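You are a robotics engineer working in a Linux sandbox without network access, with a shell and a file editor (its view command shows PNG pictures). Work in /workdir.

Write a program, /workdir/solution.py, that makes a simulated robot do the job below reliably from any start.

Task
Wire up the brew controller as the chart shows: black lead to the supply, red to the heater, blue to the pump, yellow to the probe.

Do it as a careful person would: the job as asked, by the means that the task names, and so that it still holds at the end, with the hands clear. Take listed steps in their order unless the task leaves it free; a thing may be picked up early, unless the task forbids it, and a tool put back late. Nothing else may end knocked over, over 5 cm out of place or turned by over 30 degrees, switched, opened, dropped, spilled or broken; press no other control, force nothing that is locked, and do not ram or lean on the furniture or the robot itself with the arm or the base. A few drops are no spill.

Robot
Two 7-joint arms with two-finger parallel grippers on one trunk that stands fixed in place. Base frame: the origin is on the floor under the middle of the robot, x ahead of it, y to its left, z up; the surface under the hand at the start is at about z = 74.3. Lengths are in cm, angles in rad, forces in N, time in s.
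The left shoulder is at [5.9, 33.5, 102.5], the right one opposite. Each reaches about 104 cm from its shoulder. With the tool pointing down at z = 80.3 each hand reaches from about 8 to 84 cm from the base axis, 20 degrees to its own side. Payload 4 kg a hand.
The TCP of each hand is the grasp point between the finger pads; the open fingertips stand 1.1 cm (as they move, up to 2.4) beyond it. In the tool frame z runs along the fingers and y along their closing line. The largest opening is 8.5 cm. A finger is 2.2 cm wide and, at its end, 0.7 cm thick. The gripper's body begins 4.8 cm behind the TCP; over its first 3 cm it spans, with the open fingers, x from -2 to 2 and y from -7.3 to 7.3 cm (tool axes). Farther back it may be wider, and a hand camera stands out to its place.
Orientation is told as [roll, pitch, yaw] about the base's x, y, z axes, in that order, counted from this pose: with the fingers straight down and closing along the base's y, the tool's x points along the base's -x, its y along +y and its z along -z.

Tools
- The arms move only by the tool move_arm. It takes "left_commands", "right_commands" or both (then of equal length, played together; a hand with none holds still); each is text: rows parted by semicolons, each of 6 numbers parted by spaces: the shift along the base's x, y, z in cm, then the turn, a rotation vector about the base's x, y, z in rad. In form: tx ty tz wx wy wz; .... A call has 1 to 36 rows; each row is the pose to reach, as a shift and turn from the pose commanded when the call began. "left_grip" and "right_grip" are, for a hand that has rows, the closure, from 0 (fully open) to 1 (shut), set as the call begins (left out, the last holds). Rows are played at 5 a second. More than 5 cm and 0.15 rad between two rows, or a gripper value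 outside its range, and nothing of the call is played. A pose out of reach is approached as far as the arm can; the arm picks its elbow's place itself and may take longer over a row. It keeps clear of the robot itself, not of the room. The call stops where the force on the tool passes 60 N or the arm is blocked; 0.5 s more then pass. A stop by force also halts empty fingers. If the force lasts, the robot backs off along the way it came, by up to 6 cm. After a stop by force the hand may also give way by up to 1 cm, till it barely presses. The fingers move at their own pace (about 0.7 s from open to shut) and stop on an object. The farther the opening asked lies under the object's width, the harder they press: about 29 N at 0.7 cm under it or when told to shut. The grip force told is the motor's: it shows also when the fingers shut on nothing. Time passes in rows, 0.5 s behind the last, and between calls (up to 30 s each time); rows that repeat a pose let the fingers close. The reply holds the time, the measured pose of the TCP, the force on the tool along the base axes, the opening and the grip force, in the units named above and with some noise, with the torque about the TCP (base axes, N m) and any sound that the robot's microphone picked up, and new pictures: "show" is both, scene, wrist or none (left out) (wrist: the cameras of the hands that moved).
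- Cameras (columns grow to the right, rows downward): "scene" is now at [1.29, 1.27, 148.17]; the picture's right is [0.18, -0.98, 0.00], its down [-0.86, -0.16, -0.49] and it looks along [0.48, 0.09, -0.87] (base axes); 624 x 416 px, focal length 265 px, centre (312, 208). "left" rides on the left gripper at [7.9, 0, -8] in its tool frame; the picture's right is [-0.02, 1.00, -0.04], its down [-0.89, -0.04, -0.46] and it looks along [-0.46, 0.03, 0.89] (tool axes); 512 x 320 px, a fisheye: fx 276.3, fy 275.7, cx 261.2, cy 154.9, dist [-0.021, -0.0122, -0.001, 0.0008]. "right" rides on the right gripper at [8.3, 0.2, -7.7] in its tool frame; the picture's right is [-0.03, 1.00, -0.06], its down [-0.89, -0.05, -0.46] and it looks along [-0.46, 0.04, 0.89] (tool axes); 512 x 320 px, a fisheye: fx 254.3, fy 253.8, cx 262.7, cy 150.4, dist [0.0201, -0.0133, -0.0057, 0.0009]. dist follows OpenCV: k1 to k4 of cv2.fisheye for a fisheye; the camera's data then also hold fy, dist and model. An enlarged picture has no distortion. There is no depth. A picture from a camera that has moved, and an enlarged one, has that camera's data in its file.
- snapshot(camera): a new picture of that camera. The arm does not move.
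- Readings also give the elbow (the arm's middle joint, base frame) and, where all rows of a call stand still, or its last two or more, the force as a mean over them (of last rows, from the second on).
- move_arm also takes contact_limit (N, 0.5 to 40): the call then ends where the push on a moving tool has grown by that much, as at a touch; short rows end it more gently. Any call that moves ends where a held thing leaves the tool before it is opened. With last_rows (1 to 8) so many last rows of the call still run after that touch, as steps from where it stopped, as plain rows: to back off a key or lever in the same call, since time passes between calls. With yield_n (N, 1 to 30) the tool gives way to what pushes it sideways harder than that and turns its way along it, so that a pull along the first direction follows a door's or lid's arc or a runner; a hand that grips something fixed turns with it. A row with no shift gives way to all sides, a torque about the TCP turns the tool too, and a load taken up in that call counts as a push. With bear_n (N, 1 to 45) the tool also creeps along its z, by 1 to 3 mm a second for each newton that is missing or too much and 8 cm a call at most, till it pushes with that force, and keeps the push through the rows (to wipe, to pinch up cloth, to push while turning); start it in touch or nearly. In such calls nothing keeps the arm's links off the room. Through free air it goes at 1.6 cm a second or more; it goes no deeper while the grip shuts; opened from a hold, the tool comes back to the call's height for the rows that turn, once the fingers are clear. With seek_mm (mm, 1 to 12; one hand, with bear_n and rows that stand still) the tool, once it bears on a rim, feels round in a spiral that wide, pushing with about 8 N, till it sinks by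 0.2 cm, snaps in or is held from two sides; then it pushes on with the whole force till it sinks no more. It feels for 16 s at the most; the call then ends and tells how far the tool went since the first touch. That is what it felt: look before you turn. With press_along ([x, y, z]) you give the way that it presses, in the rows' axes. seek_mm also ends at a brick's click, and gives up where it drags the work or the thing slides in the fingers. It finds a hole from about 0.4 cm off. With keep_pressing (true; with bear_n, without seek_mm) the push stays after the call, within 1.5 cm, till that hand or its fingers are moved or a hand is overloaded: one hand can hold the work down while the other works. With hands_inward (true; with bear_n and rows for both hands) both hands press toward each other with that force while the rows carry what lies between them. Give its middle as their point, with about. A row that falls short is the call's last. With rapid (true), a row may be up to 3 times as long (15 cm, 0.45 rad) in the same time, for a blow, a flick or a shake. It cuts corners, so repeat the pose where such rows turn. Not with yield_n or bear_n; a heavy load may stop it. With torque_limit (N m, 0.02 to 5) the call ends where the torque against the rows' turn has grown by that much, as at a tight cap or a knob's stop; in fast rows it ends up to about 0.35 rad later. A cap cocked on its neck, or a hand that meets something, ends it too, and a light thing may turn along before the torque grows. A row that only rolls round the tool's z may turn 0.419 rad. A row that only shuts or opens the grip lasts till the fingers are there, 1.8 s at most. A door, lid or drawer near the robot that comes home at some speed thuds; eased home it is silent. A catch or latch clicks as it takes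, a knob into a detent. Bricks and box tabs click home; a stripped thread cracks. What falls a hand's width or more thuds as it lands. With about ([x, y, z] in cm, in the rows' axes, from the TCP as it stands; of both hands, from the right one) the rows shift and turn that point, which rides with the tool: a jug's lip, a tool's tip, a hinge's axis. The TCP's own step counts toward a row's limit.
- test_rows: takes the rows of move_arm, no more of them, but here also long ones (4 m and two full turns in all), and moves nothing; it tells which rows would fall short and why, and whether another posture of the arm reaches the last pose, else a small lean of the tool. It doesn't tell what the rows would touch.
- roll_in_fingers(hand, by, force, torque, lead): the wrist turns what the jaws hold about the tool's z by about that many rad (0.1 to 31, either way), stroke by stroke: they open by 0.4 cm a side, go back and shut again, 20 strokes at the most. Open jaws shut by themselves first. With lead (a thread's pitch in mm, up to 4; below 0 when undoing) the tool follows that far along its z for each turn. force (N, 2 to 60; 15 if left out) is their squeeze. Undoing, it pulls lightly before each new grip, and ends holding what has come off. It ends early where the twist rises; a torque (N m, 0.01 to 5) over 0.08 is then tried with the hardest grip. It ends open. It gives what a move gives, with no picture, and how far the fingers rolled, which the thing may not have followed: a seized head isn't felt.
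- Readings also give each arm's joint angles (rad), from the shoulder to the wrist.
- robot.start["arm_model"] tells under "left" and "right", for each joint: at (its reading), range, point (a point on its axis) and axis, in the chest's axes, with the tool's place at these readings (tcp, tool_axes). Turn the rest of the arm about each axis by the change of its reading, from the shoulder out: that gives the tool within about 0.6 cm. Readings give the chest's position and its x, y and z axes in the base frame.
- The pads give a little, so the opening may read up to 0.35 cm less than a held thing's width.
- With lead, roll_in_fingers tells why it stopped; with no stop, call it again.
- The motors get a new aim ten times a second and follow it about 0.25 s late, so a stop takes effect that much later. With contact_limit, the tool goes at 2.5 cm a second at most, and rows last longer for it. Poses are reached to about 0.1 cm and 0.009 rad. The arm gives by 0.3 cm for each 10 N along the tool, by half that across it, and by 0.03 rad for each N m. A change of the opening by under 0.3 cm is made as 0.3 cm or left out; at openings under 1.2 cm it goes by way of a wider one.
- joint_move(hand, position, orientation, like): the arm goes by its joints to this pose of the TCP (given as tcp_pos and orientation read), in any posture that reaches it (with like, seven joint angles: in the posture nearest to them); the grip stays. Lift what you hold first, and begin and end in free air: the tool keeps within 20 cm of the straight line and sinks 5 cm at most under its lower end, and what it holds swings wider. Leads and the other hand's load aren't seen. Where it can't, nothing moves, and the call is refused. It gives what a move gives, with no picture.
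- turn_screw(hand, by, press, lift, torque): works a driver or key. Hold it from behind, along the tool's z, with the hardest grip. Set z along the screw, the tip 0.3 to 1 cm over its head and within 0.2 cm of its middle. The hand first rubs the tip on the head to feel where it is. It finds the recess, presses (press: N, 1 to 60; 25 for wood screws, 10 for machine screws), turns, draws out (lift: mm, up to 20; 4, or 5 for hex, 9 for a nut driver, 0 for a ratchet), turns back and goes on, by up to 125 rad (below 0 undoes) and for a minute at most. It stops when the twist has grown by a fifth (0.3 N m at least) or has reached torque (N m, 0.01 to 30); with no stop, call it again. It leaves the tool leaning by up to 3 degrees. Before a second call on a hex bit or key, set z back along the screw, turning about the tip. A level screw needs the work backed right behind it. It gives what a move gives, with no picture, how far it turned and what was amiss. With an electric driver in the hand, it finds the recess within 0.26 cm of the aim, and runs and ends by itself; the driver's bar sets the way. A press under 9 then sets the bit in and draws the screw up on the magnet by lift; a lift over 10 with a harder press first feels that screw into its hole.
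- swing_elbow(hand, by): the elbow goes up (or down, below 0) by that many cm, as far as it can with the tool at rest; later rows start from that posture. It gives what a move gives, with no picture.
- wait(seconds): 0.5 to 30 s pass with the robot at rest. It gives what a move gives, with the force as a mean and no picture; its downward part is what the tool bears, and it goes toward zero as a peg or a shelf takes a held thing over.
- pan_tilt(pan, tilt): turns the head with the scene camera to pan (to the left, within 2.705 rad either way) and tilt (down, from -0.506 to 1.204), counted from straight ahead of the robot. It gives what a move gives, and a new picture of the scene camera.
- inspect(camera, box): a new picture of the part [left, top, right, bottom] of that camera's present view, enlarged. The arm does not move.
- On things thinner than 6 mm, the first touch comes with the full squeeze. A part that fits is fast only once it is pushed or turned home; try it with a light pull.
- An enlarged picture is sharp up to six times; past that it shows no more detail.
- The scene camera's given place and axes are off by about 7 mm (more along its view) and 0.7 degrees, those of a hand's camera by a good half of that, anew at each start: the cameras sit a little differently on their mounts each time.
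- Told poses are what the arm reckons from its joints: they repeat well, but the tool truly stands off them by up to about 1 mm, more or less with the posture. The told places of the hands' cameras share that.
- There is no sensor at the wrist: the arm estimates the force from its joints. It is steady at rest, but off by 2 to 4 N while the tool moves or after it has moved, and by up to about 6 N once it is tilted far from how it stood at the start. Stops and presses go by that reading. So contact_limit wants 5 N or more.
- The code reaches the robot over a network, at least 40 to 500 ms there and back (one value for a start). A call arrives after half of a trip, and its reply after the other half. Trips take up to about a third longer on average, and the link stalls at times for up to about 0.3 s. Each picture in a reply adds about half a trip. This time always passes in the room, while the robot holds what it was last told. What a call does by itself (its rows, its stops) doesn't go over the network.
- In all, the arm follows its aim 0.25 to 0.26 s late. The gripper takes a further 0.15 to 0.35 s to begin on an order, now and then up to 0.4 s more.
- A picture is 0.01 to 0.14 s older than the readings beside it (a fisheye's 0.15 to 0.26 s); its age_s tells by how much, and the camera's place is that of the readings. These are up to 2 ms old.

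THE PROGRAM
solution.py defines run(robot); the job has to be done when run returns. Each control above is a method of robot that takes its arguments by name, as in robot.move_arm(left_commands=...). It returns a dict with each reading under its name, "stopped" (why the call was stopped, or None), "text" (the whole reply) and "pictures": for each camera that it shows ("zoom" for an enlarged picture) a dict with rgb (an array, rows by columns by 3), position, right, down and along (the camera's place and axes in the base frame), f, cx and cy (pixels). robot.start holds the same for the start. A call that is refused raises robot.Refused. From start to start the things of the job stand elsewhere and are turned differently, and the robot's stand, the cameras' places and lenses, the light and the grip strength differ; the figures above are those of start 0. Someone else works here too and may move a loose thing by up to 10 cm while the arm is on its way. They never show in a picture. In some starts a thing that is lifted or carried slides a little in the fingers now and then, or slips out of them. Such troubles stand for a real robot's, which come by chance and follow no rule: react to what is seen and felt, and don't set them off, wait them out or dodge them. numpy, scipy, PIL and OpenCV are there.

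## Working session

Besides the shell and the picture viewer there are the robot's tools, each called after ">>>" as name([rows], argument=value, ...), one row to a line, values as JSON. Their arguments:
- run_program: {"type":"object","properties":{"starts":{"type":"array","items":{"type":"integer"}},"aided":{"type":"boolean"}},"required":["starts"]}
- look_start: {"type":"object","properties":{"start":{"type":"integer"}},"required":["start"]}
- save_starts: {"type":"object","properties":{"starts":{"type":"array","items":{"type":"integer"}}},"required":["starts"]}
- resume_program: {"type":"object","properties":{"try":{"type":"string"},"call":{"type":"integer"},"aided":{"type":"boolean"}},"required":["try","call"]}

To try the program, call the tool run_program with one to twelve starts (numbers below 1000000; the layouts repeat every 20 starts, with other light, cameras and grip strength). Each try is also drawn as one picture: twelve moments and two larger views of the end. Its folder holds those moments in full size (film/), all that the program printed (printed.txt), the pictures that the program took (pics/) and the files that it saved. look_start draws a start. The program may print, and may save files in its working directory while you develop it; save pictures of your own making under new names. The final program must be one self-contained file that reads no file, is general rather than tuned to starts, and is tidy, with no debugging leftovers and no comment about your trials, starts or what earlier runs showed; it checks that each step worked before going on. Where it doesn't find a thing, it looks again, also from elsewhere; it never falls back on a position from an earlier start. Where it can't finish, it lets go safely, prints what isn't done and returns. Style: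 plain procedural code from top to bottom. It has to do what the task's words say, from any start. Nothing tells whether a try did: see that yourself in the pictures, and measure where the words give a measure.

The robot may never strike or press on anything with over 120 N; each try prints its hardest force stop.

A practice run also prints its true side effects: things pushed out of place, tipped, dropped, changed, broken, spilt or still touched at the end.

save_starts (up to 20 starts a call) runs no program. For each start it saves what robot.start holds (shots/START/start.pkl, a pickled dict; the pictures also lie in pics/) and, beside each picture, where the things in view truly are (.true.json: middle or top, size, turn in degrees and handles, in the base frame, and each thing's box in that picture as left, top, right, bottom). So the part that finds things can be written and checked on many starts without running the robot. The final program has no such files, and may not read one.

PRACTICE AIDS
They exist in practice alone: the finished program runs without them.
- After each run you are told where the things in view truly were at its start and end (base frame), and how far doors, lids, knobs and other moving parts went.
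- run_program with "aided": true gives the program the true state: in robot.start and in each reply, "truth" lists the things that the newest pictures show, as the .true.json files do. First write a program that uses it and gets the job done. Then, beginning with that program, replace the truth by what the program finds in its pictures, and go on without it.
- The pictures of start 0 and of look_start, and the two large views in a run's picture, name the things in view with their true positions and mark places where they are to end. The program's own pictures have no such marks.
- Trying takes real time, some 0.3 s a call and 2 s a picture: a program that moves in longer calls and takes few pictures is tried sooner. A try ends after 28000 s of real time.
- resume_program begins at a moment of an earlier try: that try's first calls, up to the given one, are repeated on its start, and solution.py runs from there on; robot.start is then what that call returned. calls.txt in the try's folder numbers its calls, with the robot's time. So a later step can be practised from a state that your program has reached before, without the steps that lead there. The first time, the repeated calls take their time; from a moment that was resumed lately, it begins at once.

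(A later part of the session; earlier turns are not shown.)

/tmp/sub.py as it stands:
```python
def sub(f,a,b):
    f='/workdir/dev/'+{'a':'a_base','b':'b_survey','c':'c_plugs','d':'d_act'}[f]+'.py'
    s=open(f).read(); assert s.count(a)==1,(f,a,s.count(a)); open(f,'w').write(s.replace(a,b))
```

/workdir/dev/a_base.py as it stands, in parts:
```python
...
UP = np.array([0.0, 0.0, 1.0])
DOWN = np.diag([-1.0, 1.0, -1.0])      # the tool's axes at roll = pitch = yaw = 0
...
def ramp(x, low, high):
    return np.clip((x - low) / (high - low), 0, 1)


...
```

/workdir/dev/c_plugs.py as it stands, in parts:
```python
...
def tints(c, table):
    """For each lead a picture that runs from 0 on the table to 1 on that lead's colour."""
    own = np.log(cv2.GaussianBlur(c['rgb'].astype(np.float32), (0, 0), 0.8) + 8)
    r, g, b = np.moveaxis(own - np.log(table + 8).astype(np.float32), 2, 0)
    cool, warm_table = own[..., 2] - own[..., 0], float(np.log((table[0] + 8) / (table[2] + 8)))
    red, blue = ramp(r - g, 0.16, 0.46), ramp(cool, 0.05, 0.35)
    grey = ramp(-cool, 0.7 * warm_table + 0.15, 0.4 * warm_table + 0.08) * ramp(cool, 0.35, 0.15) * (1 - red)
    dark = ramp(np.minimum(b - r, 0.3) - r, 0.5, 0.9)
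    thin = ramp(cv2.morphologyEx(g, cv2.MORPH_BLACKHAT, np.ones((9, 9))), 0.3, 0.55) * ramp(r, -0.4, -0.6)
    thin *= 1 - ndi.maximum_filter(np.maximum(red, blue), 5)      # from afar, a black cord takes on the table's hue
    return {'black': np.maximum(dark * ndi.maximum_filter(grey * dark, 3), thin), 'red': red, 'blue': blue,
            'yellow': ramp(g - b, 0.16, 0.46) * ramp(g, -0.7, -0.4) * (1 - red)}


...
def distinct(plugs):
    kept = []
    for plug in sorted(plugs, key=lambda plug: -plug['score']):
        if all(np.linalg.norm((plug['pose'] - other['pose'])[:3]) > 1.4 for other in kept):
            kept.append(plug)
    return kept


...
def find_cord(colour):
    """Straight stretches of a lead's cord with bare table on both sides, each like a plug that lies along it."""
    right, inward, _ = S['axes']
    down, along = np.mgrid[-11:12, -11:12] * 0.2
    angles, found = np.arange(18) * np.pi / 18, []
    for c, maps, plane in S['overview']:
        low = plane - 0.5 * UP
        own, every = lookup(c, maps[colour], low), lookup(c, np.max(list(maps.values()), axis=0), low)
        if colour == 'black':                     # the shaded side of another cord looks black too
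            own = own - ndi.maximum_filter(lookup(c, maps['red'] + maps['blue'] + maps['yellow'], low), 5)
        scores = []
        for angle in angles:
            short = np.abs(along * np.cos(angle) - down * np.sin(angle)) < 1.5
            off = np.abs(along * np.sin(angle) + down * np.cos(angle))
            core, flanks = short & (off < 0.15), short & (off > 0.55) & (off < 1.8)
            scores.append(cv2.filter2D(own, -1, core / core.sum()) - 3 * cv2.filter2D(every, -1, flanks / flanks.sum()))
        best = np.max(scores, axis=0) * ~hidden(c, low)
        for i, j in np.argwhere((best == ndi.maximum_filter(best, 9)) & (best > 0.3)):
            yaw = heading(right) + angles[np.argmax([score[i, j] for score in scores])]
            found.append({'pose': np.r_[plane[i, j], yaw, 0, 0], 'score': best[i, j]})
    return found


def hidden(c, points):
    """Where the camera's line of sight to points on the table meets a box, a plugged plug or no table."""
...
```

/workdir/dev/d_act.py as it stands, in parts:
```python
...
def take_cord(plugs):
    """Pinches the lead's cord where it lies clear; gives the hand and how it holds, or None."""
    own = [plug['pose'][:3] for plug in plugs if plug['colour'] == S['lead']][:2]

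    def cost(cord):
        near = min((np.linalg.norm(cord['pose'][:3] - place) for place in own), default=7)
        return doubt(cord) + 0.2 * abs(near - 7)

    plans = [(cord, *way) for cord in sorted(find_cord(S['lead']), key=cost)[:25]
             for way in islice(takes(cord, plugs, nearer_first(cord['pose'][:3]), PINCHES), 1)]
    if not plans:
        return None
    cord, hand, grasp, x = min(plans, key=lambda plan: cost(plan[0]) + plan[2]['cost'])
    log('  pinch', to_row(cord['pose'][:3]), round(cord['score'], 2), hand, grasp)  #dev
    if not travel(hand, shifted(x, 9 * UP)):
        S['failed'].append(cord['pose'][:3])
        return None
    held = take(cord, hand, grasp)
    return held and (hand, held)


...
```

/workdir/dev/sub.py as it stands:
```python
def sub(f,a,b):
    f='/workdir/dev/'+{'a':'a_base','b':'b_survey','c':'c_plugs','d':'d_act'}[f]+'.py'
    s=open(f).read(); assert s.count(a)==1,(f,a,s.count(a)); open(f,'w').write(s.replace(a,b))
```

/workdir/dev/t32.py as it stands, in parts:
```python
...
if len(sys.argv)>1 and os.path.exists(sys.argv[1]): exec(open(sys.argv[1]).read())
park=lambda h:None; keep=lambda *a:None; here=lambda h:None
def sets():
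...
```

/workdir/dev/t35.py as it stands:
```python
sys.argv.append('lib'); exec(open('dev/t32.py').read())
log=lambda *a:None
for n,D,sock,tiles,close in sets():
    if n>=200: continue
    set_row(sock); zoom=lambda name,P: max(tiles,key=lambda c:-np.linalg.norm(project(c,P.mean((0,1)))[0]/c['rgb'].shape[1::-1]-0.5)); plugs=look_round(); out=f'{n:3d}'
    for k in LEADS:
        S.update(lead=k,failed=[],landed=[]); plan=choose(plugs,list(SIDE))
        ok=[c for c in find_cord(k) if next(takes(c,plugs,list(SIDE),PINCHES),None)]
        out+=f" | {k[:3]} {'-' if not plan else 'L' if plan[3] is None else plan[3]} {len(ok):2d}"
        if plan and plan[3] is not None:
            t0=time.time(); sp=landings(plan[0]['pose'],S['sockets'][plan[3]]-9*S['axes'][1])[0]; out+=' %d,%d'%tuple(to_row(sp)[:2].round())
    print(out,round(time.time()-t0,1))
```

View /workdir/view/m.png

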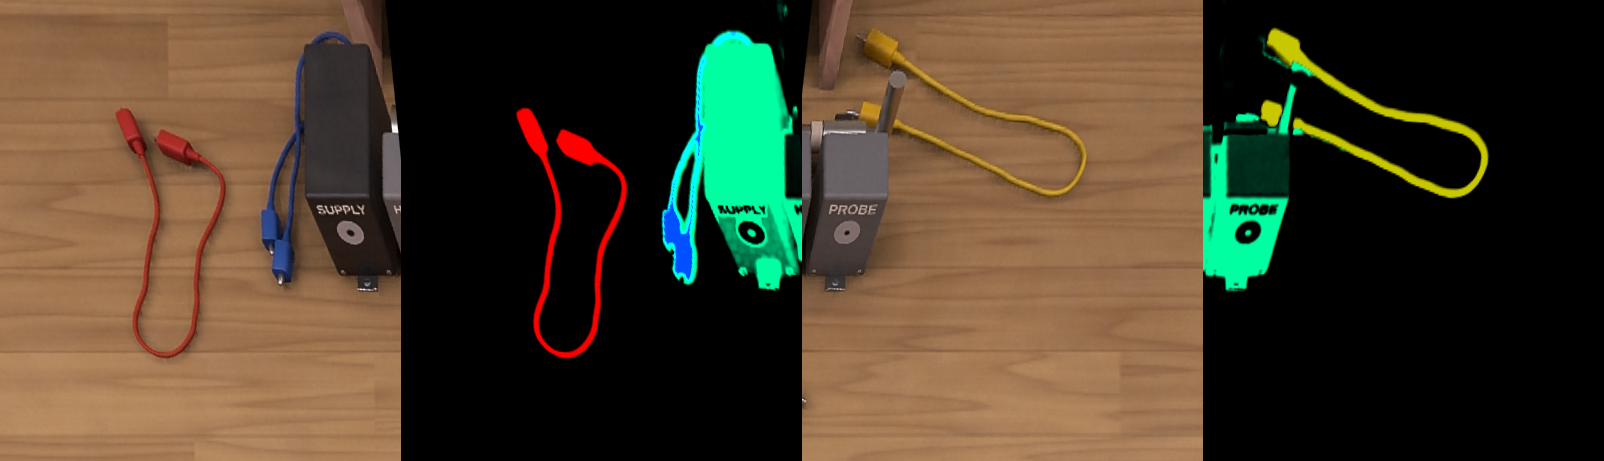

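```bash
cd /workdir && python3 - <<'E'
exec(open('dev/sub.py').read())
sub('c','''    thin *= 1 - ndi.maximum_filter(np.maximum(red, blue), 5)      # from afar, a black cord takes on the table's hue
    return {'black': np.maximum(dark * ndi.maximum_filter(grey * dark, 3), thin), 'red': red, 'blue': blue,
''','''    black = np.maximum(dark * ndi.maximum_filter(grey * dark, 3), thin)   # a thin cord takes on the table's hue
    return {'black': black * (1 - ndi.maximum_filter(np.maximum(red * ramp(r, -1.0, -0.7), blue), 5)),
            'red': red, 'blue': blue,
''')
sub('c','''            scores.append(cv2.filter2D(own, -1, core / core.sum()) - 3 * cv2.filter2D(every, -1, flanks / flanks.sum()))
        best = np.max(scores, axis=0) * ~hidden(c, low)
        for i, j in np.argwhere((best == ndi.maximum_filter(best, 9)) & (best > 0.3)):''','''            filled = cv2.filter2D(own, -1, core / core.sum())
            scores.append(filled * (filled > 0.45) * np.exp(-4 * cv2.filter2D(every, -1, flanks / flanks.sum())))
        best = np.max(scores, axis=0) * ~hidden(c, low)
        for i, j in np.argwhere((best == ndi.maximum_filter(best, 9)) & (best > 0.15)):''')
sub('c','''"""Straight stretches of a lead's cord with bare table on both sides, each like a plug that lies along it."""''','''"""Straight stretches of a lead's cord, each like a plug that lies along it; best with bare table beside it."""''')
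E
./build; export OMP_NUM_THREADS=1; (./rt dev/t35.py > /tmp/a.txt & ./rt dev/t32.py > /tmp/b.txt; wait) 2>/dev/null; awk 'NR==8||NR==19||NR==26||NR==11||NR==15||NR==16||NR==24||NR==6||NR==13' /tmp/a.txt; cat /tmp/b.txt
```

```text
1458 solution.py
  5 | bla 3 10 36,-3 | red 1  7 -52,3 | blu 2 23 -42,-3 | yel 7 35 54,3 0.0
  7 | bla 3  1 30,-5 | red 1 32 -48,0 | blu 2 16 -42,0 | yel 7 41 54,3 0.0
 10 | bla 3 28 32,-6 | red - 29 | blu 2 16 -38,-3 | yel 7 19 54,3 0.0
 12 | bla 3  8 32,-5 | red 1 16 -54,0 | blu 2 19 -42,0 | yel 7 14 54,3 0.0
 14 | bla 3 37 32,-5 | red 1 13 -50,3 | blu 2  9 -42,-3 | yel 7 15 54,3 0.0
 15 | bla 3 50 32,-6 | red 1 14 -48,3 | blu 2  4 -42,0 | yel - 16 0.7
 18 | bla 3 12 32,-5 | red 1 21 -48,3 | blu -  1 | yel - 11 1.3
118 | bla 3 14 32,-6 | red 1 31 -48,3 | blu -  1 | yel - 12 1.2
107 | bla 3  2 30,-5 | red 1 19 -48,0 | blu 2 14 -42,0 | yel 7 46 54,3 0.0
```

```bash
cd /workdir && python3 - <<'E'
exec(open('dev/sub.py').read())
sub('c',"np.argwhere((best == ndi.maximum_filter(best, 9)) & (best > 0.15))","np.argwhere(best > np.maximum(0.9 * ndi.maximum_filter(best, 3), 0.15))")
sub('c',''''score': best[i, j]})
    return found''',''''score': best[i, j]})
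    return distinct(found)''')
sub('d',"key=cost)[:25]","key=cost)[:40]")
s=open('dev/t32.py').read()
s=s.replace("here=lambda h:None","here=lambda h:None; silhouette=lambda *a:0; tool_pose=lambda *a:(UP,DOWN); reading=lambda *a:4.5")
open('dev/t32.py','w').write(s)
E
./build; export OMP_NUM_THREADS=1; (./rt dev/t35.py > /tmp/a.txt & ./rt dev/t32.py > /tmp/b.txt; wait) 2>/dev/null; awk 'NR==8||NR==19||NR==26||NR==11||NR==15||NR==16||NR==24||NR==6||NR==13' /tmp/a.txt; cat /tmp/b.txt
```

```text
1458 solution.py
  5 | bla 3 11 36,-3 | red 1 16 -52,3 | blu 2 23 -42,-3 | yel 7 25 54,3 0.0
  7 | bla 3  3 30,-5 | red 1 25 -48,0 | blu 2 24 -42,0 | yel 7 23 54,3 0.0
 10 | bla 3 31 32,-6 | red - 24 | blu 2 23 -38,-3 | yel 7 23 54,3 0.0
 12 | bla 3 11 32,-5 | red 1 21 -54,0 | blu 2 22 -42,0 | yel 7 23 54,3 0.0
 14 | bla 3 30 32,-5 | red 1 20 -50,3 | blu 2 16 -42,-3 | yel 7 22 54,3 0.0
 15 | bla 3 67 32,-6 | red 1 25 -48,3 | blu 2 11 -42,0 | yel - 26 0.6
 18 | bla 3 11 32,-5 | red 1 23 -48,3 | blu -  5 | yel - 19 1.3
118 | bla 3 16 32,-6 | red 1 25 -48,3 | blu -  5 | yel - 14 1.3
107 | bla 3  4 30,-5 | red 1 23 -48,0 | blu 2 26 -42,0 | yel 7 25 54,3 0.0
head black med 0.93 low 0.0@11 0.0@15 0.0@115 0.6@111 0.64@5 0.65@105 0.65@211 0.67@11 0.67@111 | FP 0.68@117 0.62@17 0.61@205 0.61@204 0.59@5 0.59@0 0.58@1 | err [0.07 0.14 0.02] [0.28 0.44 0.04] | cord 7@13 8@107 9@7 9@18 9@118
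head red med 0.94 low 0.73@114 0.74@114 0.75@10 0.75@14 0.75@14 0.77@10 0.77@210 0.78@115 0.8@210 | FP 0.67@5 0.65@205 0.65@5 0.64@105 0.63@105 0.58@3 0.56@111 | err [0.19 0.03 0.  ] [0.36 0.5  0.03] | cord 21@205 22@5 22@12 22@14 22@114
head blue med 0.95 low 0.75@18 0.75@18 0.75@118 0.77@118 0.87@8 0.88@8 0.88@108 0.9@12 0.9@108 | FP 0.65@206 0.57@6 0.54@112 0.52@1 0.52@1 0.51@13 | err [ 0.04 -0.04 -0.02] [0.42 0.27 0.03] | cord 5@18 5@118 7@115 8@15 13@6
head yellow med 0.92 low 0.82@115 0.82@208 0.82@208 0.83@115 0.84@6 0.84@6 0.84@107 0.85@15 0.85@17 | FP 0.56@7 0.55@207 0.55@207 0.55@117 0.55@117 0.55@107 0.55@107 | err [ 0.06 -0.23  0.02] [0.29 0.55 0.03] | cord 13@3 13@103 13@203 19@15 19@115
close black med 0.93 low 0.0@11 0.0@11 0.0@15 0.0@15 0.0@115 0.0@115 0.75@211 0.76@18 0.77@204 | FP 0.94@111 0.76@201 0.75@206 0.74@108 0.73@201 0.73@116 0.69@117 | err [0.17 0.02 0.  ] [0.1  0.07 0.02] | cord 
close red med 0.95 low 0.79@210 0.8@210 0.89@10 0.94@0 0.94@4 0.94@5 0.94@11 0.94@14 0.94@15 | FP  | err [ 0.07 -0.01 -0.  ] [0.1  0.08 0.02] | cord 
close blue med 0.95 low 0.89@18 0.93@10 0.94@0 0.94@1 0.94@2 0.94@4 0.94@4 0.94@5 0.94@5 | FP  | err [0.19 0.   0.  ] [0.07 0.06 0.02] | cord 
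close yellow med 0.95 low 0.89@7 0.91@14 0.92@4 0.93@12 0.93@18 0.94@1 0.94@5 0.94@5 0.94@9 | FP  | err [-0.16 -0.01  0.  ] [0.11 0.08 0.02] | cord 
```

>>> run_program(starts=[300,302,304,306,307,309,312,313,315,318])

```text
start 300: the program ran to its end; ended at 782 s after 315 calls; force stops 0; side effects: none; picture: runs/032_start300/film.png
truly, at the start (base frame, cm): black lead middle [74.0, -19.9, 74.6]; black plug middle [60.1, -20.9, 75.1], turned -69.0 degrees; black plug middle [62.5, -24.0, 75.1], turned -93.0 degrees; red lead middle [39.8, 42.9, 74.6]; red plug middle [49.9, 52.9, 75.1], turned -49.0 degrees; red plug middle [50.4, 48.3, 75.1], turned -43.0 degrees; blue lead middle [52.6, 31.0, 74.6]; blue plug middle [43.3, 26.8, 75.1], turned -96.0 degrees; blue plug middle [45.8, 21.2, 75.1], turned -99.0 degrees; yellow lead middle [63.3, -40.9, 74.6]; yellow plug middle [73.9, -30.5, 75.1], turned -58.0 degrees; yellow plug middle [75.6, -38.3, 75.1], turned -54.0 degrees; wiring chart middle [88.2, 13.6, 99.7], turned -77.0 degrees
truly, at the end (base frame, cm): black lead middle [46.1, 15.8, 76.4]; black plug middle [53.7, 27.4, 79.1], turned 105.0 degrees; black plug middle [58.0, 9.0, 79.2], turned 102.0 degrees; red lead middle [48.5, 7.7, 76.6]; red plug middle [60.4, -0.8, 79.1], turned -78.0 degrees; red plug middle [55.4, 20.5, 79.2], turned -76.0 degrees; blue lead middle [51.6, -1.9, 76.9]; blue plug middle [56.9, 13.9, 79.2], turned 104.0 degrees; blue plug middle [62.1, -7.5, 79.2], turned 103.0 degrees; yellow lead middle [51.5, -7.5, 76.9]; yellow plug middle [63.9, -14.3, 79.2], turned -77.0 degrees; yellow plug middle [59.5, 4.1, 79.2], turned -77.0 degrees

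start 302: the program ran to its end; ended at 759 s after 304 calls; force stops 0; side effects: none; picture: runs/032_start302/film.png
truly, at the start (base frame, cm): black lead middle [57.4, -39.4, 73.6]; black plug middle [46.0, -33.9, 74.0], turned -99.0 degrees; black plug middle [43.9, -38.1, 74.0], turned -97.0 degrees; red lead middle [64.8, 34.4, 73.6]; red plug middle [78.5, 35.8, 74.0], turned -89.0 degrees; red plug middle [76.9, 32.8, 74.0], turned -77.0 degrees; blue lead middle [59.5, 18.9, 73.6]; blue plug middle [48.4, 19.9, 74.0], turned -107.0 degrees; blue plug middle [49.7, 9.0, 74.0], turned -74.0 degrees; yellow lead middle [50.4, -53.9, 73.6]; yellow plug middle [62.9, -47.0, 74.0], turned -69.0 degrees; yellow plug middle [63.0, -53.1, 74.0], turned -65.0 degrees
truly, at the end (base frame, cm): black lead middle [44.5, 4.7, 75.5]; black plug middle [54.2, -5.3, 78.1], turned 88.0 degrees; black plug middle [54.3, 13.6, 78.1], turned 91.0 degrees; red lead middle [44.7, -4.5, 75.4]; red plug middle [54.2, -15.4, 78.1], turned -91.0 degrees; red plug middle [54.3, 6.4, 78.1], turned -89.0 degrees; blue lead middle [44.5, -12.1, 76.1]; blue plug middle [54.2, -0.4, 78.1], turned 91.0 degrees; blue plug middle [54.4, -22.3, 78.0], turned 89.0 degrees; yellow lead middle [44.1, -20.0, 75.7]; yellow plug middle [54.6, -29.4, 78.1], turned -91.0 degrees; yellow plug middle [54.5, -10.4, 78.1], turned -89.0 degrees

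start 304: the program ran to its end; ended at 729 s after 298 calls; force stops 0; side effects: none; picture: runs/032_start304/film.png
truly, at the start (base frame, cm): black lead middle [63.0, -30.1, 73.6]; black plug middle [49.7, -29.0, 74.1], turned -79.0 degrees; black plug middle [51.0, -36.9, 74.1], turned -67.0 degrees; red lead middle [62.3, 48.3, 73.6]; red plug middle [76.9, 47.4, 74.1], turned -103.0 degrees; red plug middle [71.7, 39.6, 74.1], turned -111.0 degrees; blue lead middle [61.6, 28.0, 73.6]; blue plug middle [48.9, 28.9, 74.1], turned -96.0 degrees; blue plug middle [51.4, 18.1, 74.1], turned -74.0 degrees; yellow lead middle [52.7, -47.8, 73.6]; yellow plug middle [65.1, -44.9, 74.1], turned -90.0 degrees; yellow plug middle [66.5, -49.5, 74.1], turned -103.0 degrees
truly, at the end (base frame, cm): black lead middle [47.1, 9.0, 75.6]; black plug middle [56.1, 19.6, 78.2], turned 96.0 degrees; black plug middle [58.1, 0.8, 78.2], turned 96.0 degrees; red lead middle [48.5, 0.5, 75.7]; red plug middle [59.2, -9.4, 78.2], turned -84.0 degrees; red plug middle [56.9, 12.5, 78.2], turned -82.0 degrees; blue lead middle [48.9, -6.7, 76.3]; blue plug middle [57.5, 5.8, 78.2], turned 97.0 degrees; blue plug middle [60.0, -16.2, 78.2], turned 96.0 degrees; yellow lead middle [49.5, -14.9, 75.9]; yellow plug middle [60.9, -23.1, 78.2], turned -85.0 degrees; yellow plug middle [58.8, -4.3, 78.2], turned -84.0 degrees

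start 306: the program ran to its end; ended at 740 s after 298 calls; force stops 0; side effects: none; picture: runs/032_start306/film.png
truly, at the start (base frame, cm): black lead middle [53.2, -29.7, 74.5]; black plug middle [44.7, -18.3, 75.0], turned -129.0 degrees; black plug middle [39.1, -31.2, 75.0], turned -85.0 degrees; red lead middle [58.4, 35.6, 74.5]; red plug middle [70.1, 40.6, 75.0], turned -60.0 degrees; red plug middle [71.6, 30.0, 75.0], turned -106.0 degrees; blue lead middle [70.4, 22.0, 74.5]; blue plug middle [59.8, 24.3, 75.0], turned -121.0 degrees; blue plug middle [57.2, 20.0, 75.0], turned -121.0 degrees; yellow lead middle [50.7, -41.5, 74.5]; yellow plug middle [62.4, -40.8, 75.0], turned -122.0 degrees; yellow plug middle [63.5, -49.3, 75.0], turned -122.0 degrees
truly, at the end (base frame, cm): black lead middle [52.3, 10.5, 77.1]; black plug middle [60.0, -0.8, 78.9], turned 78.0 degrees; black plug middle [64.1, 17.8, 78.9], turned -100.0 degrees; red lead middle [51.0, 2.2, 76.6]; red plug middle [58.0, -10.2, 78.9], turned -102.0 degrees; red plug middle [62.6, 10.7, 78.9], turned -101.0 degrees; blue lead middle [49.3, -4.7, 77.1]; blue plug middle [61.0, 3.9, 78.9], turned 79.0 degrees; blue plug middle [56.8, -17.4, 78.9], turned 78.0 degrees; yellow lead middle [47.2, -13.0, 76.6]; yellow plug middle [55.5, -24.3, 78.9], turned -103.0 degrees; yellow plug middle [59.2, -5.6, 78.9], turned -102.0 degrees

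start 307: the program ran to its end; ended at 997 s after 412 calls; force stops 0; side effects: none; picture: runs/032_start307/film.png
truly, at the start (base frame, cm): black lead middle [71.6, -32.4, 74.4]; black plug middle [58.7, -32.3, 74.9], turned -79.0 degrees; black plug middle [58.7, -35.1, 74.9], turned -87.0 degrees; red lead middle [57.2, 42.3, 74.4]; red plug middle [66.8, 43.6, 74.9], turned -117.0 degrees; red plug middle [72.1, 38.1, 74.9], turned -100.0 degrees; blue lead middle [78.0, 32.8, 74.4]; blue plug middle [65.1, 28.9, 74.9], turned -67.0 degrees; blue plug middle [68.5, 23.6, 74.9], turned -55.0 degrees; yellow lead middle [49.7, -36.6, 74.4]; yellow plug middle [63.8, -37.5, 74.9], turned -99.0 degrees; yellow plug middle [57.9, -47.9, 74.9], turned -138.0 degrees
truly, at the end (base frame, cm): black lead middle [51.4, 8.7, 76.6]; black plug middle [62.5, 17.2, 78.8], turned 83.0 degrees; black plug middle [59.7, -1.6, 78.9], turned 81.0 degrees; red lead middle [50.3, 0.7, 76.6]; red plug middle [58.4, -11.4, 78.8], turned -99.0 degrees; red plug middle [61.5, 10.0, 78.9], turned -96.0 degrees; blue lead middle [49.5, -6.3, 77.0]; blue plug middle [57.6, -18.4, 78.8], turned -100.0 degrees; blue plug middle [60.4, 3.2, 78.9], turned 83.0 degrees; yellow lead middle [47.8, -14.4, 76.7]; yellow plug middle [56.8, -25.4, 78.9], turned -98.0 degrees; yellow plug middle [59.3, -6.6, 78.9], turned -98.0 degrees

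start 309: the program ran to its end; ended at 856 s after 338 calls; force stops 0; side effects: none; picture: runs/032_start309/film.png
truly, at the start (base frame, cm): black lead middle [60.1, -37.8, 73.4]; black plug middle [49.5, -30.6, 73.8], turned -89.0 degrees; black plug middle [46.4, -36.6, 73.8], turned -102.0 degrees; red lead middle [63.0, 35.0, 73.3]; red plug middle [75.7, 35.0, 73.8], turned -94.0 degrees; red plug middle [75.9, 31.3, 73.8], turned -102.0 degrees; blue lead middle [75.0, 25.9, 73.3]; blue plug middle [61.9, 28.7, 73.8], turned -87.0 degrees; blue plug middle [62.2, 23.7, 73.8], turned -87.0 degrees; yellow lead middle [40.2, -45.1, 73.3]; yellow plug middle [52.5, -46.0, 73.8], turned -109.0 degrees; yellow plug middle [53.6, -49.1, 73.8], turned -95.0 degrees
truly, at the end (base frame, cm): black lead middle [53.3, 6.8, 75.3]; black plug middle [65.4, 13.4, 77.8], turned 77.0 degrees; black plug middle [60.6, -5.0, 77.8], turned 75.0 degrees; red lead middle [50.2, -2.0, 76.5]; red plug middle [58.2, -14.5, 77.8], turned 82.0 degrees; red plug middle [63.6, 6.4, 77.8], turned -103.0 degrees; blue lead middle [49.8, -8.1, 75.9]; blue plug middle [56.7, -21.5, 77.8], turned -118.0 degrees; blue plug middle [61.8, -0.2, 77.8], turned 78.0 degrees; yellow lead middle [47.2, -16.5, 75.6]; yellow plug middle [55.1, -28.3, 77.8], turned -105.0 degrees; yellow plug middle [59.6, -9.8, 77.8], turned -104.0 degrees

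start 312: the program ran to its end; ended at 972 s after 397 calls; force stops 0; side effects: none; picture: runs/032_start312/film.png
truly, at the start (base frame, cm): black lead middle [80.6, -3.0, 74.7]; black plug middle [68.7, 2.0, 75.2], turned -96.0 degrees; black plug middle [67.2, -3.6, 75.2], turned -118.0 degrees; red lead middle [47.7, 76.7, 74.7]; red plug middle [61.2, 75.0, 75.2], turned -104.0 degrees; red plug middle [58.9, 70.9, 75.2], turned -114.0 degrees; blue lead middle [62.4, 61.1, 74.7]; blue plug middle [48.7, 60.6, 75.2], turned -82.0 degrees; blue plug middle [50.8, 56.6, 75.2], turned -90.0 degrees; yellow lead middle [74.9, -10.7, 74.8]; yellow plug middle [82.4, -1.0, 75.2], turned -68.0 degrees; yellow plug middle [90.0, -7.7, 75.2], turned -69.0 degrees
truly, at the end (base frame, cm): black lead middle [50.1, 36.8, 77.1]; black plug middle [57.6, 47.3, 79.2], turned -81.0 degrees; black plug middle [62.2, 28.9, 79.2], turned -80.0 degrees; red lead middle [51.8, 26.4, 77.7]; red plug middle [64.7, 19.3, 79.2], turned -162.0 degrees; red plug middle [59.4, 40.3, 79.2], turned -73.0 degrees; blue lead middle [54.3, 20.8, 77.3]; blue plug middle [66.6, 12.5, 79.2], turned -93.0 degrees; blue plug middle [61.0, 33.7, 79.2], turned 106.0 degrees; yellow lead middle [56.2, 12.9, 77.5]; yellow plug middle [68.6, 5.8, 79.2], turned 104.0 degrees; yellow plug middle [63.7, 24.2, 79.2], turned -61.0 degrees

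start 313: the program ran to its end; ended at 756 s after 304 calls; force stops 0; side effects: none; picture: runs/032_start313/film.png
truly, at the start (base frame, cm): black lead middle [71.0, -27.5, 74.7]; black plug middle [58.2, -30.9, 75.2], turned -33.0 degrees; black plug middle [63.9, -39.4, 75.1], turned -40.0 degrees; red lead middle [53.1, 48.0, 74.7]; red plug middle [67.5, 50.5, 75.1], turned -79.0 degrees; red plug middle [63.4, 41.8, 75.1], turned -93.0 degrees; blue lead middle [53.4, 23.3, 74.7]; blue plug middle [43.1, 18.9, 75.1], turned -78.0 degrees; blue plug middle [48.6, 9.6, 75.1], turned -44.0 degrees; yellow lead middle [51.7, -39.4, 74.7]; yellow plug middle [60.5, -47.4, 75.1], turned -156.0 degrees; yellow plug middle [56.5, -53.5, 75.1], turned -153.0 degrees
truly, at the end (base frame, cm): black lead middle [44.7, 8.2, 76.6]; black plug middle [54.8, 0.1, 79.0], turned 96.0 degrees; black plug middle [52.8, 19.1, 79.0], turned 97.0 degrees; red lead middle [43.6, 1.0, 77.0]; red plug middle [55.9, -9.4, 79.0], turned -84.0 degrees; red plug middle [53.6, 11.8, 79.0], turned -83.0 degrees; blue lead middle [46.8, -6.7, 76.9]; blue plug middle [54.2, 4.9, 79.0], turned 97.0 degrees; blue plug middle [57.0, -16.6, 79.1], turned 96.0 degrees; yellow lead middle [46.5, -15.4, 76.8]; yellow plug middle [58.0, -23.6, 79.0], turned -84.0 degrees; yellow plug middle [55.5, -4.7, 79.0], turned -83.0 degrees

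start 315: the program ran to its end; ended at 999 s after 392 calls; force stops 0; side effects: none; picture: runs/032_start315/film.png
truly, at the start (base frame, cm): black lead middle [71.7, -25.8, 75.1]; black plug middle [58.6, -27.2, 75.6], turned -80.0 degrees; black plug middle [59.4, -29.0, 75.6], turned -87.0 degrees; red lead middle [63.0, 41.2, 75.3]; red plug middle [75.1, 46.1, 75.6], turned -54.0 degrees; red plug middle [74.7, 41.5, 75.6], turned -44.0 degrees; blue lead middle [61.2, 36.3, 75.1]; blue plug middle [51.8, 36.0, 75.6], turned -91.0 degrees; blue plug middle [48.8, 33.9, 75.6], turned -103.0 degrees; yellow lead middle [59.3, -32.0, 75.2]; yellow plug middle [72.4, -32.3, 75.6], turned -125.0 degrees; yellow plug middle [71.3, -34.5, 75.6], turned -111.0 degrees; wiring chart middle [84.0, 10.7, 99.9], turned -82.0 degrees
truly, at the end (base frame, cm): black lead middle [42.8, 16.4, 77.2]; black plug middle [53.5, 8.9, 79.7], turned 97.0 degrees; black plug middle [50.8, 27.6, 79.8], turned 99.0 degrees; red lead middle [44.2, 8.8, 77.5]; red plug middle [51.8, 20.6, 79.7], turned -80.0 degrees; red plug middle [55.0, -1.2, 79.7], turned 45.0 degrees; blue lead middle [44.6, 4.0, 78.6]; blue plug middle [52.8, 13.9, 79.7], turned 99.0 degrees; blue plug middle [56.0, -7.9, 79.7], turned 98.0 degrees; yellow lead middle [45.2, -6.5, 77.7]; yellow plug middle [57.2, -14.9, 79.7], turned -83.0 degrees; yellow plug middle [54.5, 3.9, 79.7], turned -82.0 degrees

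start 318: the program ran to its end; ended at 934 s after 343 calls; force stops 0; side effects: none; picture: runs/032_start318/film.png
truly, at the start (base frame, cm): black lead middle [61.8, 1.5, 80.0]; black plug middle [56.3, -4.3, 75.6], turned -25.0 degrees; black plug middle [55.8, -8.5, 75.6], turned -26.0 degrees; red lead middle [66.3, 49.1, 75.0]; red plug middle [78.3, 53.7, 75.5], turned -64.0 degrees; red plug middle [77.0, 49.1, 75.6], turned -22.0 degrees; blue lead middle [80.5, 36.7, 75.1]; blue plug middle [66.5, 38.0, 75.5], turned -94.0 degrees; blue plug middle [69.5, 39.4, 75.5], turned -85.0 degrees; yellow lead middle [83.0, -28.8, 75.0]; yellow plug middle [83.6, -16.1, 75.5], turned -11.0 degrees; yellow plug middle [90.7, -16.4, 75.5], turned -26.0 degrees
truly, at the end (base frame, cm): black lead middle [57.8, 19.6, 78.1]; black plug middle [65.2, 10.8, 79.6], turned 93.0 degrees; black plug middle [64.2, 29.6, 79.7], turned 92.0 degrees; red lead middle [55.6, 11.0, 77.3]; red plug middle [65.8, 0.4, 79.7], turned -87.0 degrees; red plug middle [64.6, 22.6, 79.7], turned -86.0 degrees; blue lead middle [58.5, 3.6, 78.7]; blue plug middle [64.9, 15.9, 79.7], turned -91.0 degrees; blue plug middle [66.2, -6.3, 79.7], turned 90.0 degrees; yellow lead middle [55.8, -4.1, 78.0]; yellow plug middle [65.7, 5.6, 79.6], turned -180.0 degrees; yellow plug middle [66.8, -13.2, 79.7], turned -88.0 degrees
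```

```bash
cd /workdir; cp -r dev dev_bak3; cat > odd <<'E'
#!/bin/bash
# odd RUNNO : only the rounds that were not routine
for r in runs/$1_*; do echo "== $r"; ./lg $r | grep -vE '^#[0-9]+@[0-9]+ [^|]*\|plan [^|]*\|(close ?\||T [0-9]+ \|)?touch [^|]*\|width [^|]*\|(landing [^|]*\|)?side [^|]*\|\[[^]]*\] home [^|]*$|^$|^END \[0, 1, 2, 3, 4, 5, 6, 7' | sed 's/|close *//' | cut -c1-${2:-420}; done
E
chmod +x odd; ./odd 032; cat dev/t22.py
```

```text
== runs/032_start300
#4@164 blue [2, 6] [([-23.38, -11.82], 0.95), ([-17.28, -10.67], 0.93)] 425.3 |plan [-17.35 -10.83] 2.74 0.87 left o2.8 f1 t0.3 r-0.15 2 |touch 1.01
== runs/032_start302
== runs/032_start304
== runs/032_start306
#4@160 blue [2, 6] [([-27.07, -6.78], 0.94), ([-22.35, -8.44], 0.93)] 420.6 |plan [-27.02 -6.9] 2.79 0.98 left 2 |touch 0.05 |width 1.47 0.2 |landing [-44. -5.5] |side 0.05 0.13 -0.07 0.6 |[0. -0.01] home -0.06/9 max 9 |POSTURE left
== runs/032_start307
#0@33 black [0, 3] [([28.1 , 1.44], 0.91), ([30.86, 1.9 ], 0.91)] 96.4 |plan [30.85 1.74] -2.92 0.81 right o2.2 f1 t0.2 r-0.15 3
#1@50 black [0, 3] [([28.09, 1.46], 0.92), ([30.85, 1.91], 0.91)] 140.3 |plan [30.84 1.72] -2.92 0.83 right o2.2 f1 t0.2 r-0.15 3
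#2@68 black [0, 3] [([28.1 , 1.43], 0.91), ([30.86, 1.91], 0.9)] 181.1 |plan [27.86 1.51] -2.81 0.95 right o2.2 f1 t-0.25 r-0.28 None |touch 0.65
#3@78 black [0, 3] [([30.89, 1.94], 0.92), ([28.1 , 1.45], 0.92)] 199.7 |pinch [29.8 7.8] 0.97 right o2.0 f1 t0.3 r0.15 |touch 0.74
#4@87 black [0, 3] [([30.89, 1.95], 0.92), ([28.08, 1.43], 0.91)] 217.2 |pinch [28.8 15.6] 0.86 right o2.0 f1 t0.15 r0.15 |touch -0.12 |width 0.23 -0.12 |landing [14. -8.] |lay [52. 2.25 8.91] |!felt
#6@142 black [0] [([29.96, -9.13], 0.92)] 370.0 |plan [29.71 -9.5] -1.2 0.95 right 0 |touch -0.1 |width 1.52 0.05 |side -0.73 0.96 -0.23 0.49 |[-0.02 -0.01] missed 1.48/7 max 7 |[-0.14 0.16] missed 1.46/10 max 10 |[0.01 -0.17] missed 1.48/9 max 9 |[0.2 0.18] missed 1.47/9 max 9 |[-0.42 -0.23] missed 1.48/9 max 9 |side 0.79 -0.59 0.19 0.57 |[-0.01 -0.04] home -0.12/12 max 13
== runs/032_start309
#1@64 black [0] [([20.92, -8.39], 0.93)] 185.6 |plan [20.91 -8.46] -0.47 0.95 right 0 |touch -0.16 |width 1.51 -0.01 |side 0.06 0.03 -0.04 0.64 |[0.03 -0.09] home 0.04/11 max 11 |POSTURE right
#3@132 red [5] [([-37.91, -8.72], 0.95)] 355.2 |!! move_arm None pop |landing [20. -8.] |side -0.1 0.02 0.05 0.68 |[-0. -0.07] home 0.03/18 max 18
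== runs/032_start312
#0@31 black [0, 3] [([30.1 , -5.09], 0.93), ([25.18, -2.13], 0.92)] 80.4 |plan [30.11 -5.17] 2.4 0.96 right o2.8 f1 t0.3 r-0.15 3 |touch 0.1 |width 1.51 0.25 |landing [32. -5.5] |side 0.27 0.32 -0.12 0.58 |BAD HOLD |lay [-0.4 -8.9 9.02] |!felt
#4@151 red [5] [([-38.72, -7.65], 0.94)] 414.2 |!! move_arm None pop |landing [20. -8.] |side 0.04 0.03 -0.04 0.63 |[-0.01 0.01] home 0.15/18 max 18
#5@183 red [5] [([13.24, -13.54], 0.93)] 508.1 |plan [13.22 -13.65] -1.35 0.96 left 5 |touch 0.01 |width 1.68 0.16 |side -0.09 0.32 -0.02 0.56 |[-0. 0.03] missed 0.82/11 max 11 |[0.03 -0.11] missed 0.82/9 max 9 |[-0.01 0.16] missed 0.79/15 max 15 |[-0.11 -0.23] missed 1.02/8 max 8 |[0.22 0.01] missed 0.81/8 max 8 |side 0.01 -0.27 -0.14 0.59 |[0.03 0.08] home 0.17/15 max 17 |POSTURE left
#8@318 yellow [4, 7] [([34.71, 4.82], 0.92), ([42.36, 16.08], 0.92)] 794.9 |plan [34.59 4.55] 1.5 0.94 right o2.8 f1 t0.3 r-0.15 7 |touch 0.09 |width 1.57 0.24 |landing [54. 3.] |side 0.15 0.1 -0.01 0.64 |[0.04 -0.02] home -0.23/22 max 24 |POSTURE right
== runs/032_start313
== runs/032_start315
#0@34 black [0, 3] [([33.81, -1.8 ], 0.67)] 104.0 |plan [33.81 -1.8] -3.09 0.67 right o2.8 f-1 t0.3 r0 3
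#1@39 black [0, 3] [([33.8 , -1.79], 0.68)] 117.8 |search [34. 11.] right [(yellow, [42.93, 9.7 ,], 0.94), (yellow, [40.95, 11.08,], 0.93)] |search [38. -8.] right [(black, [33.85, -2.11,], 0.67)] |search [12. -10.] right [] |search [-12. -10.] left [] |search [-34. 11.] left [(blue, [-29.67, 0.37,], 0.95), (red, [-36.4 , 25.18,], 0.95), (blue, [-28.09, -2.86,], 0.94), (red, [-31.97, 24.2 ,], 0.93)] |search [-38. -8.
#4@139 red [1, 5] [([-31.82, 24.12], 0.92), ([-36.25, 25.02], 0.91)] 383.4 |plan [-36.27 25.15] 0.46 0.95 left 1 |touch -0.28 |width 1.56 -0.13 |landing [-48. -3.] |side 0.18 0.11 -0.01 0.65 |[-0.01 -0.04] home 0.07/12 max 12 |POSTURE left
#8@270 yellow [4, 7] [([38.34, 9.61], 0.74), ([40.98, 11.82], 0.73), ([37.25, -0.08], 0.62)] 725.0 |pinch [37.6 4.4] 0.78 right o2.0 f1 t0.0 r0 |touch -0.26 |width 0.4 -0.26 |landing [2. -8.] |lay [36. 2.58 8.55]
#9@291 yellow [4, 7] [([39.75, 9.46], 0.86), ([35.83, 7.55], 0.74), ([35.46, -3.32], 0.67)] 789.6 |plan [39.58 8.96] -0.78 0.94 right 7 |touch -0.3 |width 1.56 -0.15 |landing [54. 3.] |side 0.18 0.29 -0.08 0.6 |[-0.03 -0.02] missed 1.41/13 max 13 |[-0.03 0.13] missed 1.29/11 max 11 |[0.03 -0.16] missed 1.40/8 max 8 |[0.18 -0.06] missed 1.42/8 max 8 |[0.1 0.14] home 0.05/14 max 15
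== runs/032_start318
#4@163 blue [2, 6] [([-29.51, 1.1 ], 0.76), ([-30.65, 4.06], 0.73)] 444.6 |pinch [-30.8 7.8] 0.9 left o2.0 f1 t0.0 r0 |touch -0.29 |width 0.33 -0.29 |landing [-2. -8.] |lay [-36. 2.58 8.55] |!! move_arm None thud
#7@245 yellow [4, 7] [] 676.4 |search [34. 11.] right [(yellow, [25.34, 15.19,], 0.95), (yellow, [25.79, 22.31,], 0.94)] |plan [25.23 15.39] 1.36 0.91 right o2.8 f1 t0.8 r-0.15 None |touch -0.32 |width 1.63 -0.17 |landing [16. -10.] |lay [36. 0.06 8.85] |POSTURE right
import glob
from PIL import Image
ims=[]
for run_ in sys.argv[1:]:
    rounds=sorted(glob.glob(run_+'/*_round.pkl')); marks=sorted(glob.glob(run_+'/mark_*.pkl'),key=lambda f:int(f.split('_')[-1][:-4]))
    for i,f in enumerate(rounds):
        S.update(pickle.load(open(marks[min(i,len(marks)-1)],'rb'))[0])
        seated=list(S['seated']) if i<len(marks) else range(8)
        c=pickle.load(open(f,'rb'))[0]; right,inward,_=S['axes']
        out=''
        for k in range(8):
            r=ring_score(c,grid(S['sockets'][k],right,-UP,(-2.1,2.1),(-2.1,2.1),0.1),RING).max()
            out+=f" {'*' if k in seated else ' '}{r:.2f}"
        print(i,out)
        if i in (3,len(rounds)-1): ims.append(lookup(c,c['rgb'],grid(S['sockets'].mean(0),right,-UP,(-26,26),(-6,9),0.05)).astype(np.uint8))
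Image.fromarray(np.vstack(ims)).save('view/m.png')
```

```bash
cd /workdir && cat dev/t20.py; grep -n -A22 'pinch' runs/032_start318/log.txt | cut -c1-230 | sed 's/  */ /g' | tail -16; ls runs/032_start307/*side.pkl runs/032_start312/*side.pkl runs/032_start315/*side.pkl | tr '\n' ' ' | sed 's/runs.032_start//g'
```

```text
# side fits of saved pickles: args = files
import time
from PIL import Image
ims=[]
for f in sys.argv[1:]:
    hand,c,held,x,colour,truth,op,sock=pickle.load(open(f,'rb'))
    set_row(sock); R=tool_axes(x); front=x[:3]-R@held[0].T@held[1]; A=R@held[0].T
    t0=time.time(); pose,sc=side_fit(c,colour,front,A,(x[:3],R)); dt=time.time()-t0
    plane=S['dbg']
    im=(255*(lookup(c,c['rgb'],plane)/255)**0.7).astype(np.uint8)
    for pts in [profile(colour)]:
        for a,b in pts[:,:2]+[1.8,0]:
            u=(pose[0]+5+np.cos(pose[2])*a+np.sin(pose[2])*b)/.025; v=(pose[1]+5-np.sin(pose[2])*a+np.cos(pose[2])*b)/.025
            cv2.circle(im,(int(round(u)),int(round(v))),1,(0,255,0),-1)
    o=np.ascontiguousarray(im[125:-125,80:-40][::-1]); cv2.putText(o,str(len(ims)),(3,14),0,.5,(255,255,0)); ims.append(o)
    msg=''
    if truth:
        t=min((t for t in truth if t['name']==colour+' plug'),key=lambda t:np.linalg.norm(t['centre']-front),default=None)
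        if t:
            m=1.8-(1.33 if colour=='yellow' else 1.53)
            est=np.array([pose[0]-1.8+m*np.cos(pose[2]),0,pose[1]-m*np.sin(pose[2])])
            msg=f"err {est-(np.array(t['centre'])-front)@A} {pose[2]-np.arcsin(A[2,0])-np.radians(90-t['tilt']):.3f} yaw {wrap(np.radians(t['yaw']-90)-heading(A[:,0])):.2f}"
    print(len(ims)-1,f[5:].replace('_side.pkl',''),colour,op,pose,round(sc,2),msg)
cols=4
while len(ims)%cols: ims.append(ims[0]*0)
Image.fromarray(np.vstack([np.hstack(ims[i:i+cols]) for i in range(0,len(ims),cols)])).save('view/m.png')
146- left to [-30.8 7.8 2.26] [0. 0. 3.02] err [-0.01 0.02 0. 0. -0. 0. ] F [-1.4 0.7 -0.6] open 1.96 t 459.8
147- width 0.33 -0.29 [-2.4 0.3 -1.1]
148- landing [-2. -8. 0.78]
149- lay [-36. 2.58 8.55]
150- left to [-30.83 7.89 11.28] [-0.01 -0. 3.02] err [-0.04 -0.07 -0.04 0. 0. 0. ] F [-0.7 2.6 -3.1] open 0.33 t 465.7
151- left to [-32.42 7.89 21. ] [ 0.04 -0.35 3.05] err [-0.02 -0. 0.02 0.01 0. -0.01] F [-1.1 2.4 -2.6] open 0.33 t 470.4
152- left to [-34. 7.89 36. ] [ 0.05 -0.35 3.11] err [ 0. -0.01 -0.02 -0.01 0. -0. ] F [ 0.1 -0.1 -2.6] open 0.33 t 477.1
153- left to [-34. 7.89 51. ] [ 0.11 -0.74 3.16] err [ 0.03 0.03 0.04 0. -0. 0.01] F [ 0.2 2.5 -1.7] open 0.33 t 483.8
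154- left to [-2. -5. 51.] [-0.21 -0.51 3.2 ] err [-0.01 -0. -0.08 0. -0.01 0. ] F [-0.6 2.8 -2.6] open 0.33 t 489.5
155- left to [-36. 2.58 8.55] [0. 0. 3.2] err [-0.01 0.01 0.03 0. 0. -0.01] F [-1.5 0.2 -2.7] open 0.33 t 498.5
156- !! move_arm None thud
157- left to [-36.01 2.57 2.45] [0. 0. 3.19] err [-0.04 0.01 -0.04 0. 0. 0. ] F [-0.1 1.6 -1.5] open 0.33 t 501.7
158- left to [-36.03 1.03 10.52] [0. 0. 3.19] err [ 0.05 -0.04 -0.01 0. -0. 0. ] F [-1.2 0.8 -3.8] open 2.74 t 505.3
159- MARK round 184
160- left to [-59.58 -31.71 31.14] [0. 0. 4.04] err [ 0.07 0. -0.12 0. -0. 0. ] F [-0.3 0.3 -0.9] open 2.74 t 509.4
161-blue [2, 6] [(array([-26.85, 2.7 ]), 0.92), (array([-35.8 , -1.41]), 0.88), (array([-49.1 , 14.67]), 0.55), (array([-42.1, 10.3]), 0.54), (array([-38.39, 7.43]), 0.51)] 509.4
307/021_side.pkl 307/024_side.pkl 307/025_side.pkl 307/028_side.pkl 307/031_side.pkl 307/034_side.pkl 307/037_side.pkl 307/040_side.pkl 307/043_side.pkl 312/005_side.pkl 312/008_side.pkl 312/011_side.pkl 312/014_side.pkl 312/016_side.pkl 312/019_side.pkl 312/020_side.pkl 312/023_side.pkl 312/026_side.pkl 312/029_side.pkl 312/032_side.pkl 315/014_side.pkl 315/017_side.pkl 315/020_side.pkl 315/023_side.pkl 315/026_side.pkl 315/029_side.pkl 315/033_side.pkl 315/036_side.pkl 
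```

```bash
cd /workdir && ./rt dev/t20.py runs/032_start307/02[45]_side.pkl runs/032_start312/0{19,20,05}_side.pkl runs/032_start315/033_side.pkl runs/030_start117/*side.pkl | head -6; cp view/m.png view/m1.png; ./rt dev/rounds.py runs/032_start318 4 5; python3 -c "
from PIL import Image
a=Image.open('/workdir/view/m1.png').crop((0,0,1124,302)).resize((1500,403)); b=Image.open('/workdir/view/m.png'); o=Image.new('RGB',(1500,403+b.height)); o.paste(a,(0,0)); o.paste(b,(0,403)); o.save('/workdir/view/m.png')"
```

```text
0 032_start307/024 black 1.48 [ 0.16  0.61 -0.06] 0.51 
1 032_start307/025 black 1.48 [ 0.78 -0.58  0.19] 0.58 
2 032_start312/019 red 1.68 [-0.06  0.3  -0.02] 0.56 
3 032_start312/020 red 1.51 [-0.   -0.27 -0.14] 0.58 
4 032_start312/005 black 1.51 [ 0.25  0.27 -0.12] 0.58 
5 032_start315/033 yellow 1.56 [ 0.18  0.28 -0.08] 0.6 
```

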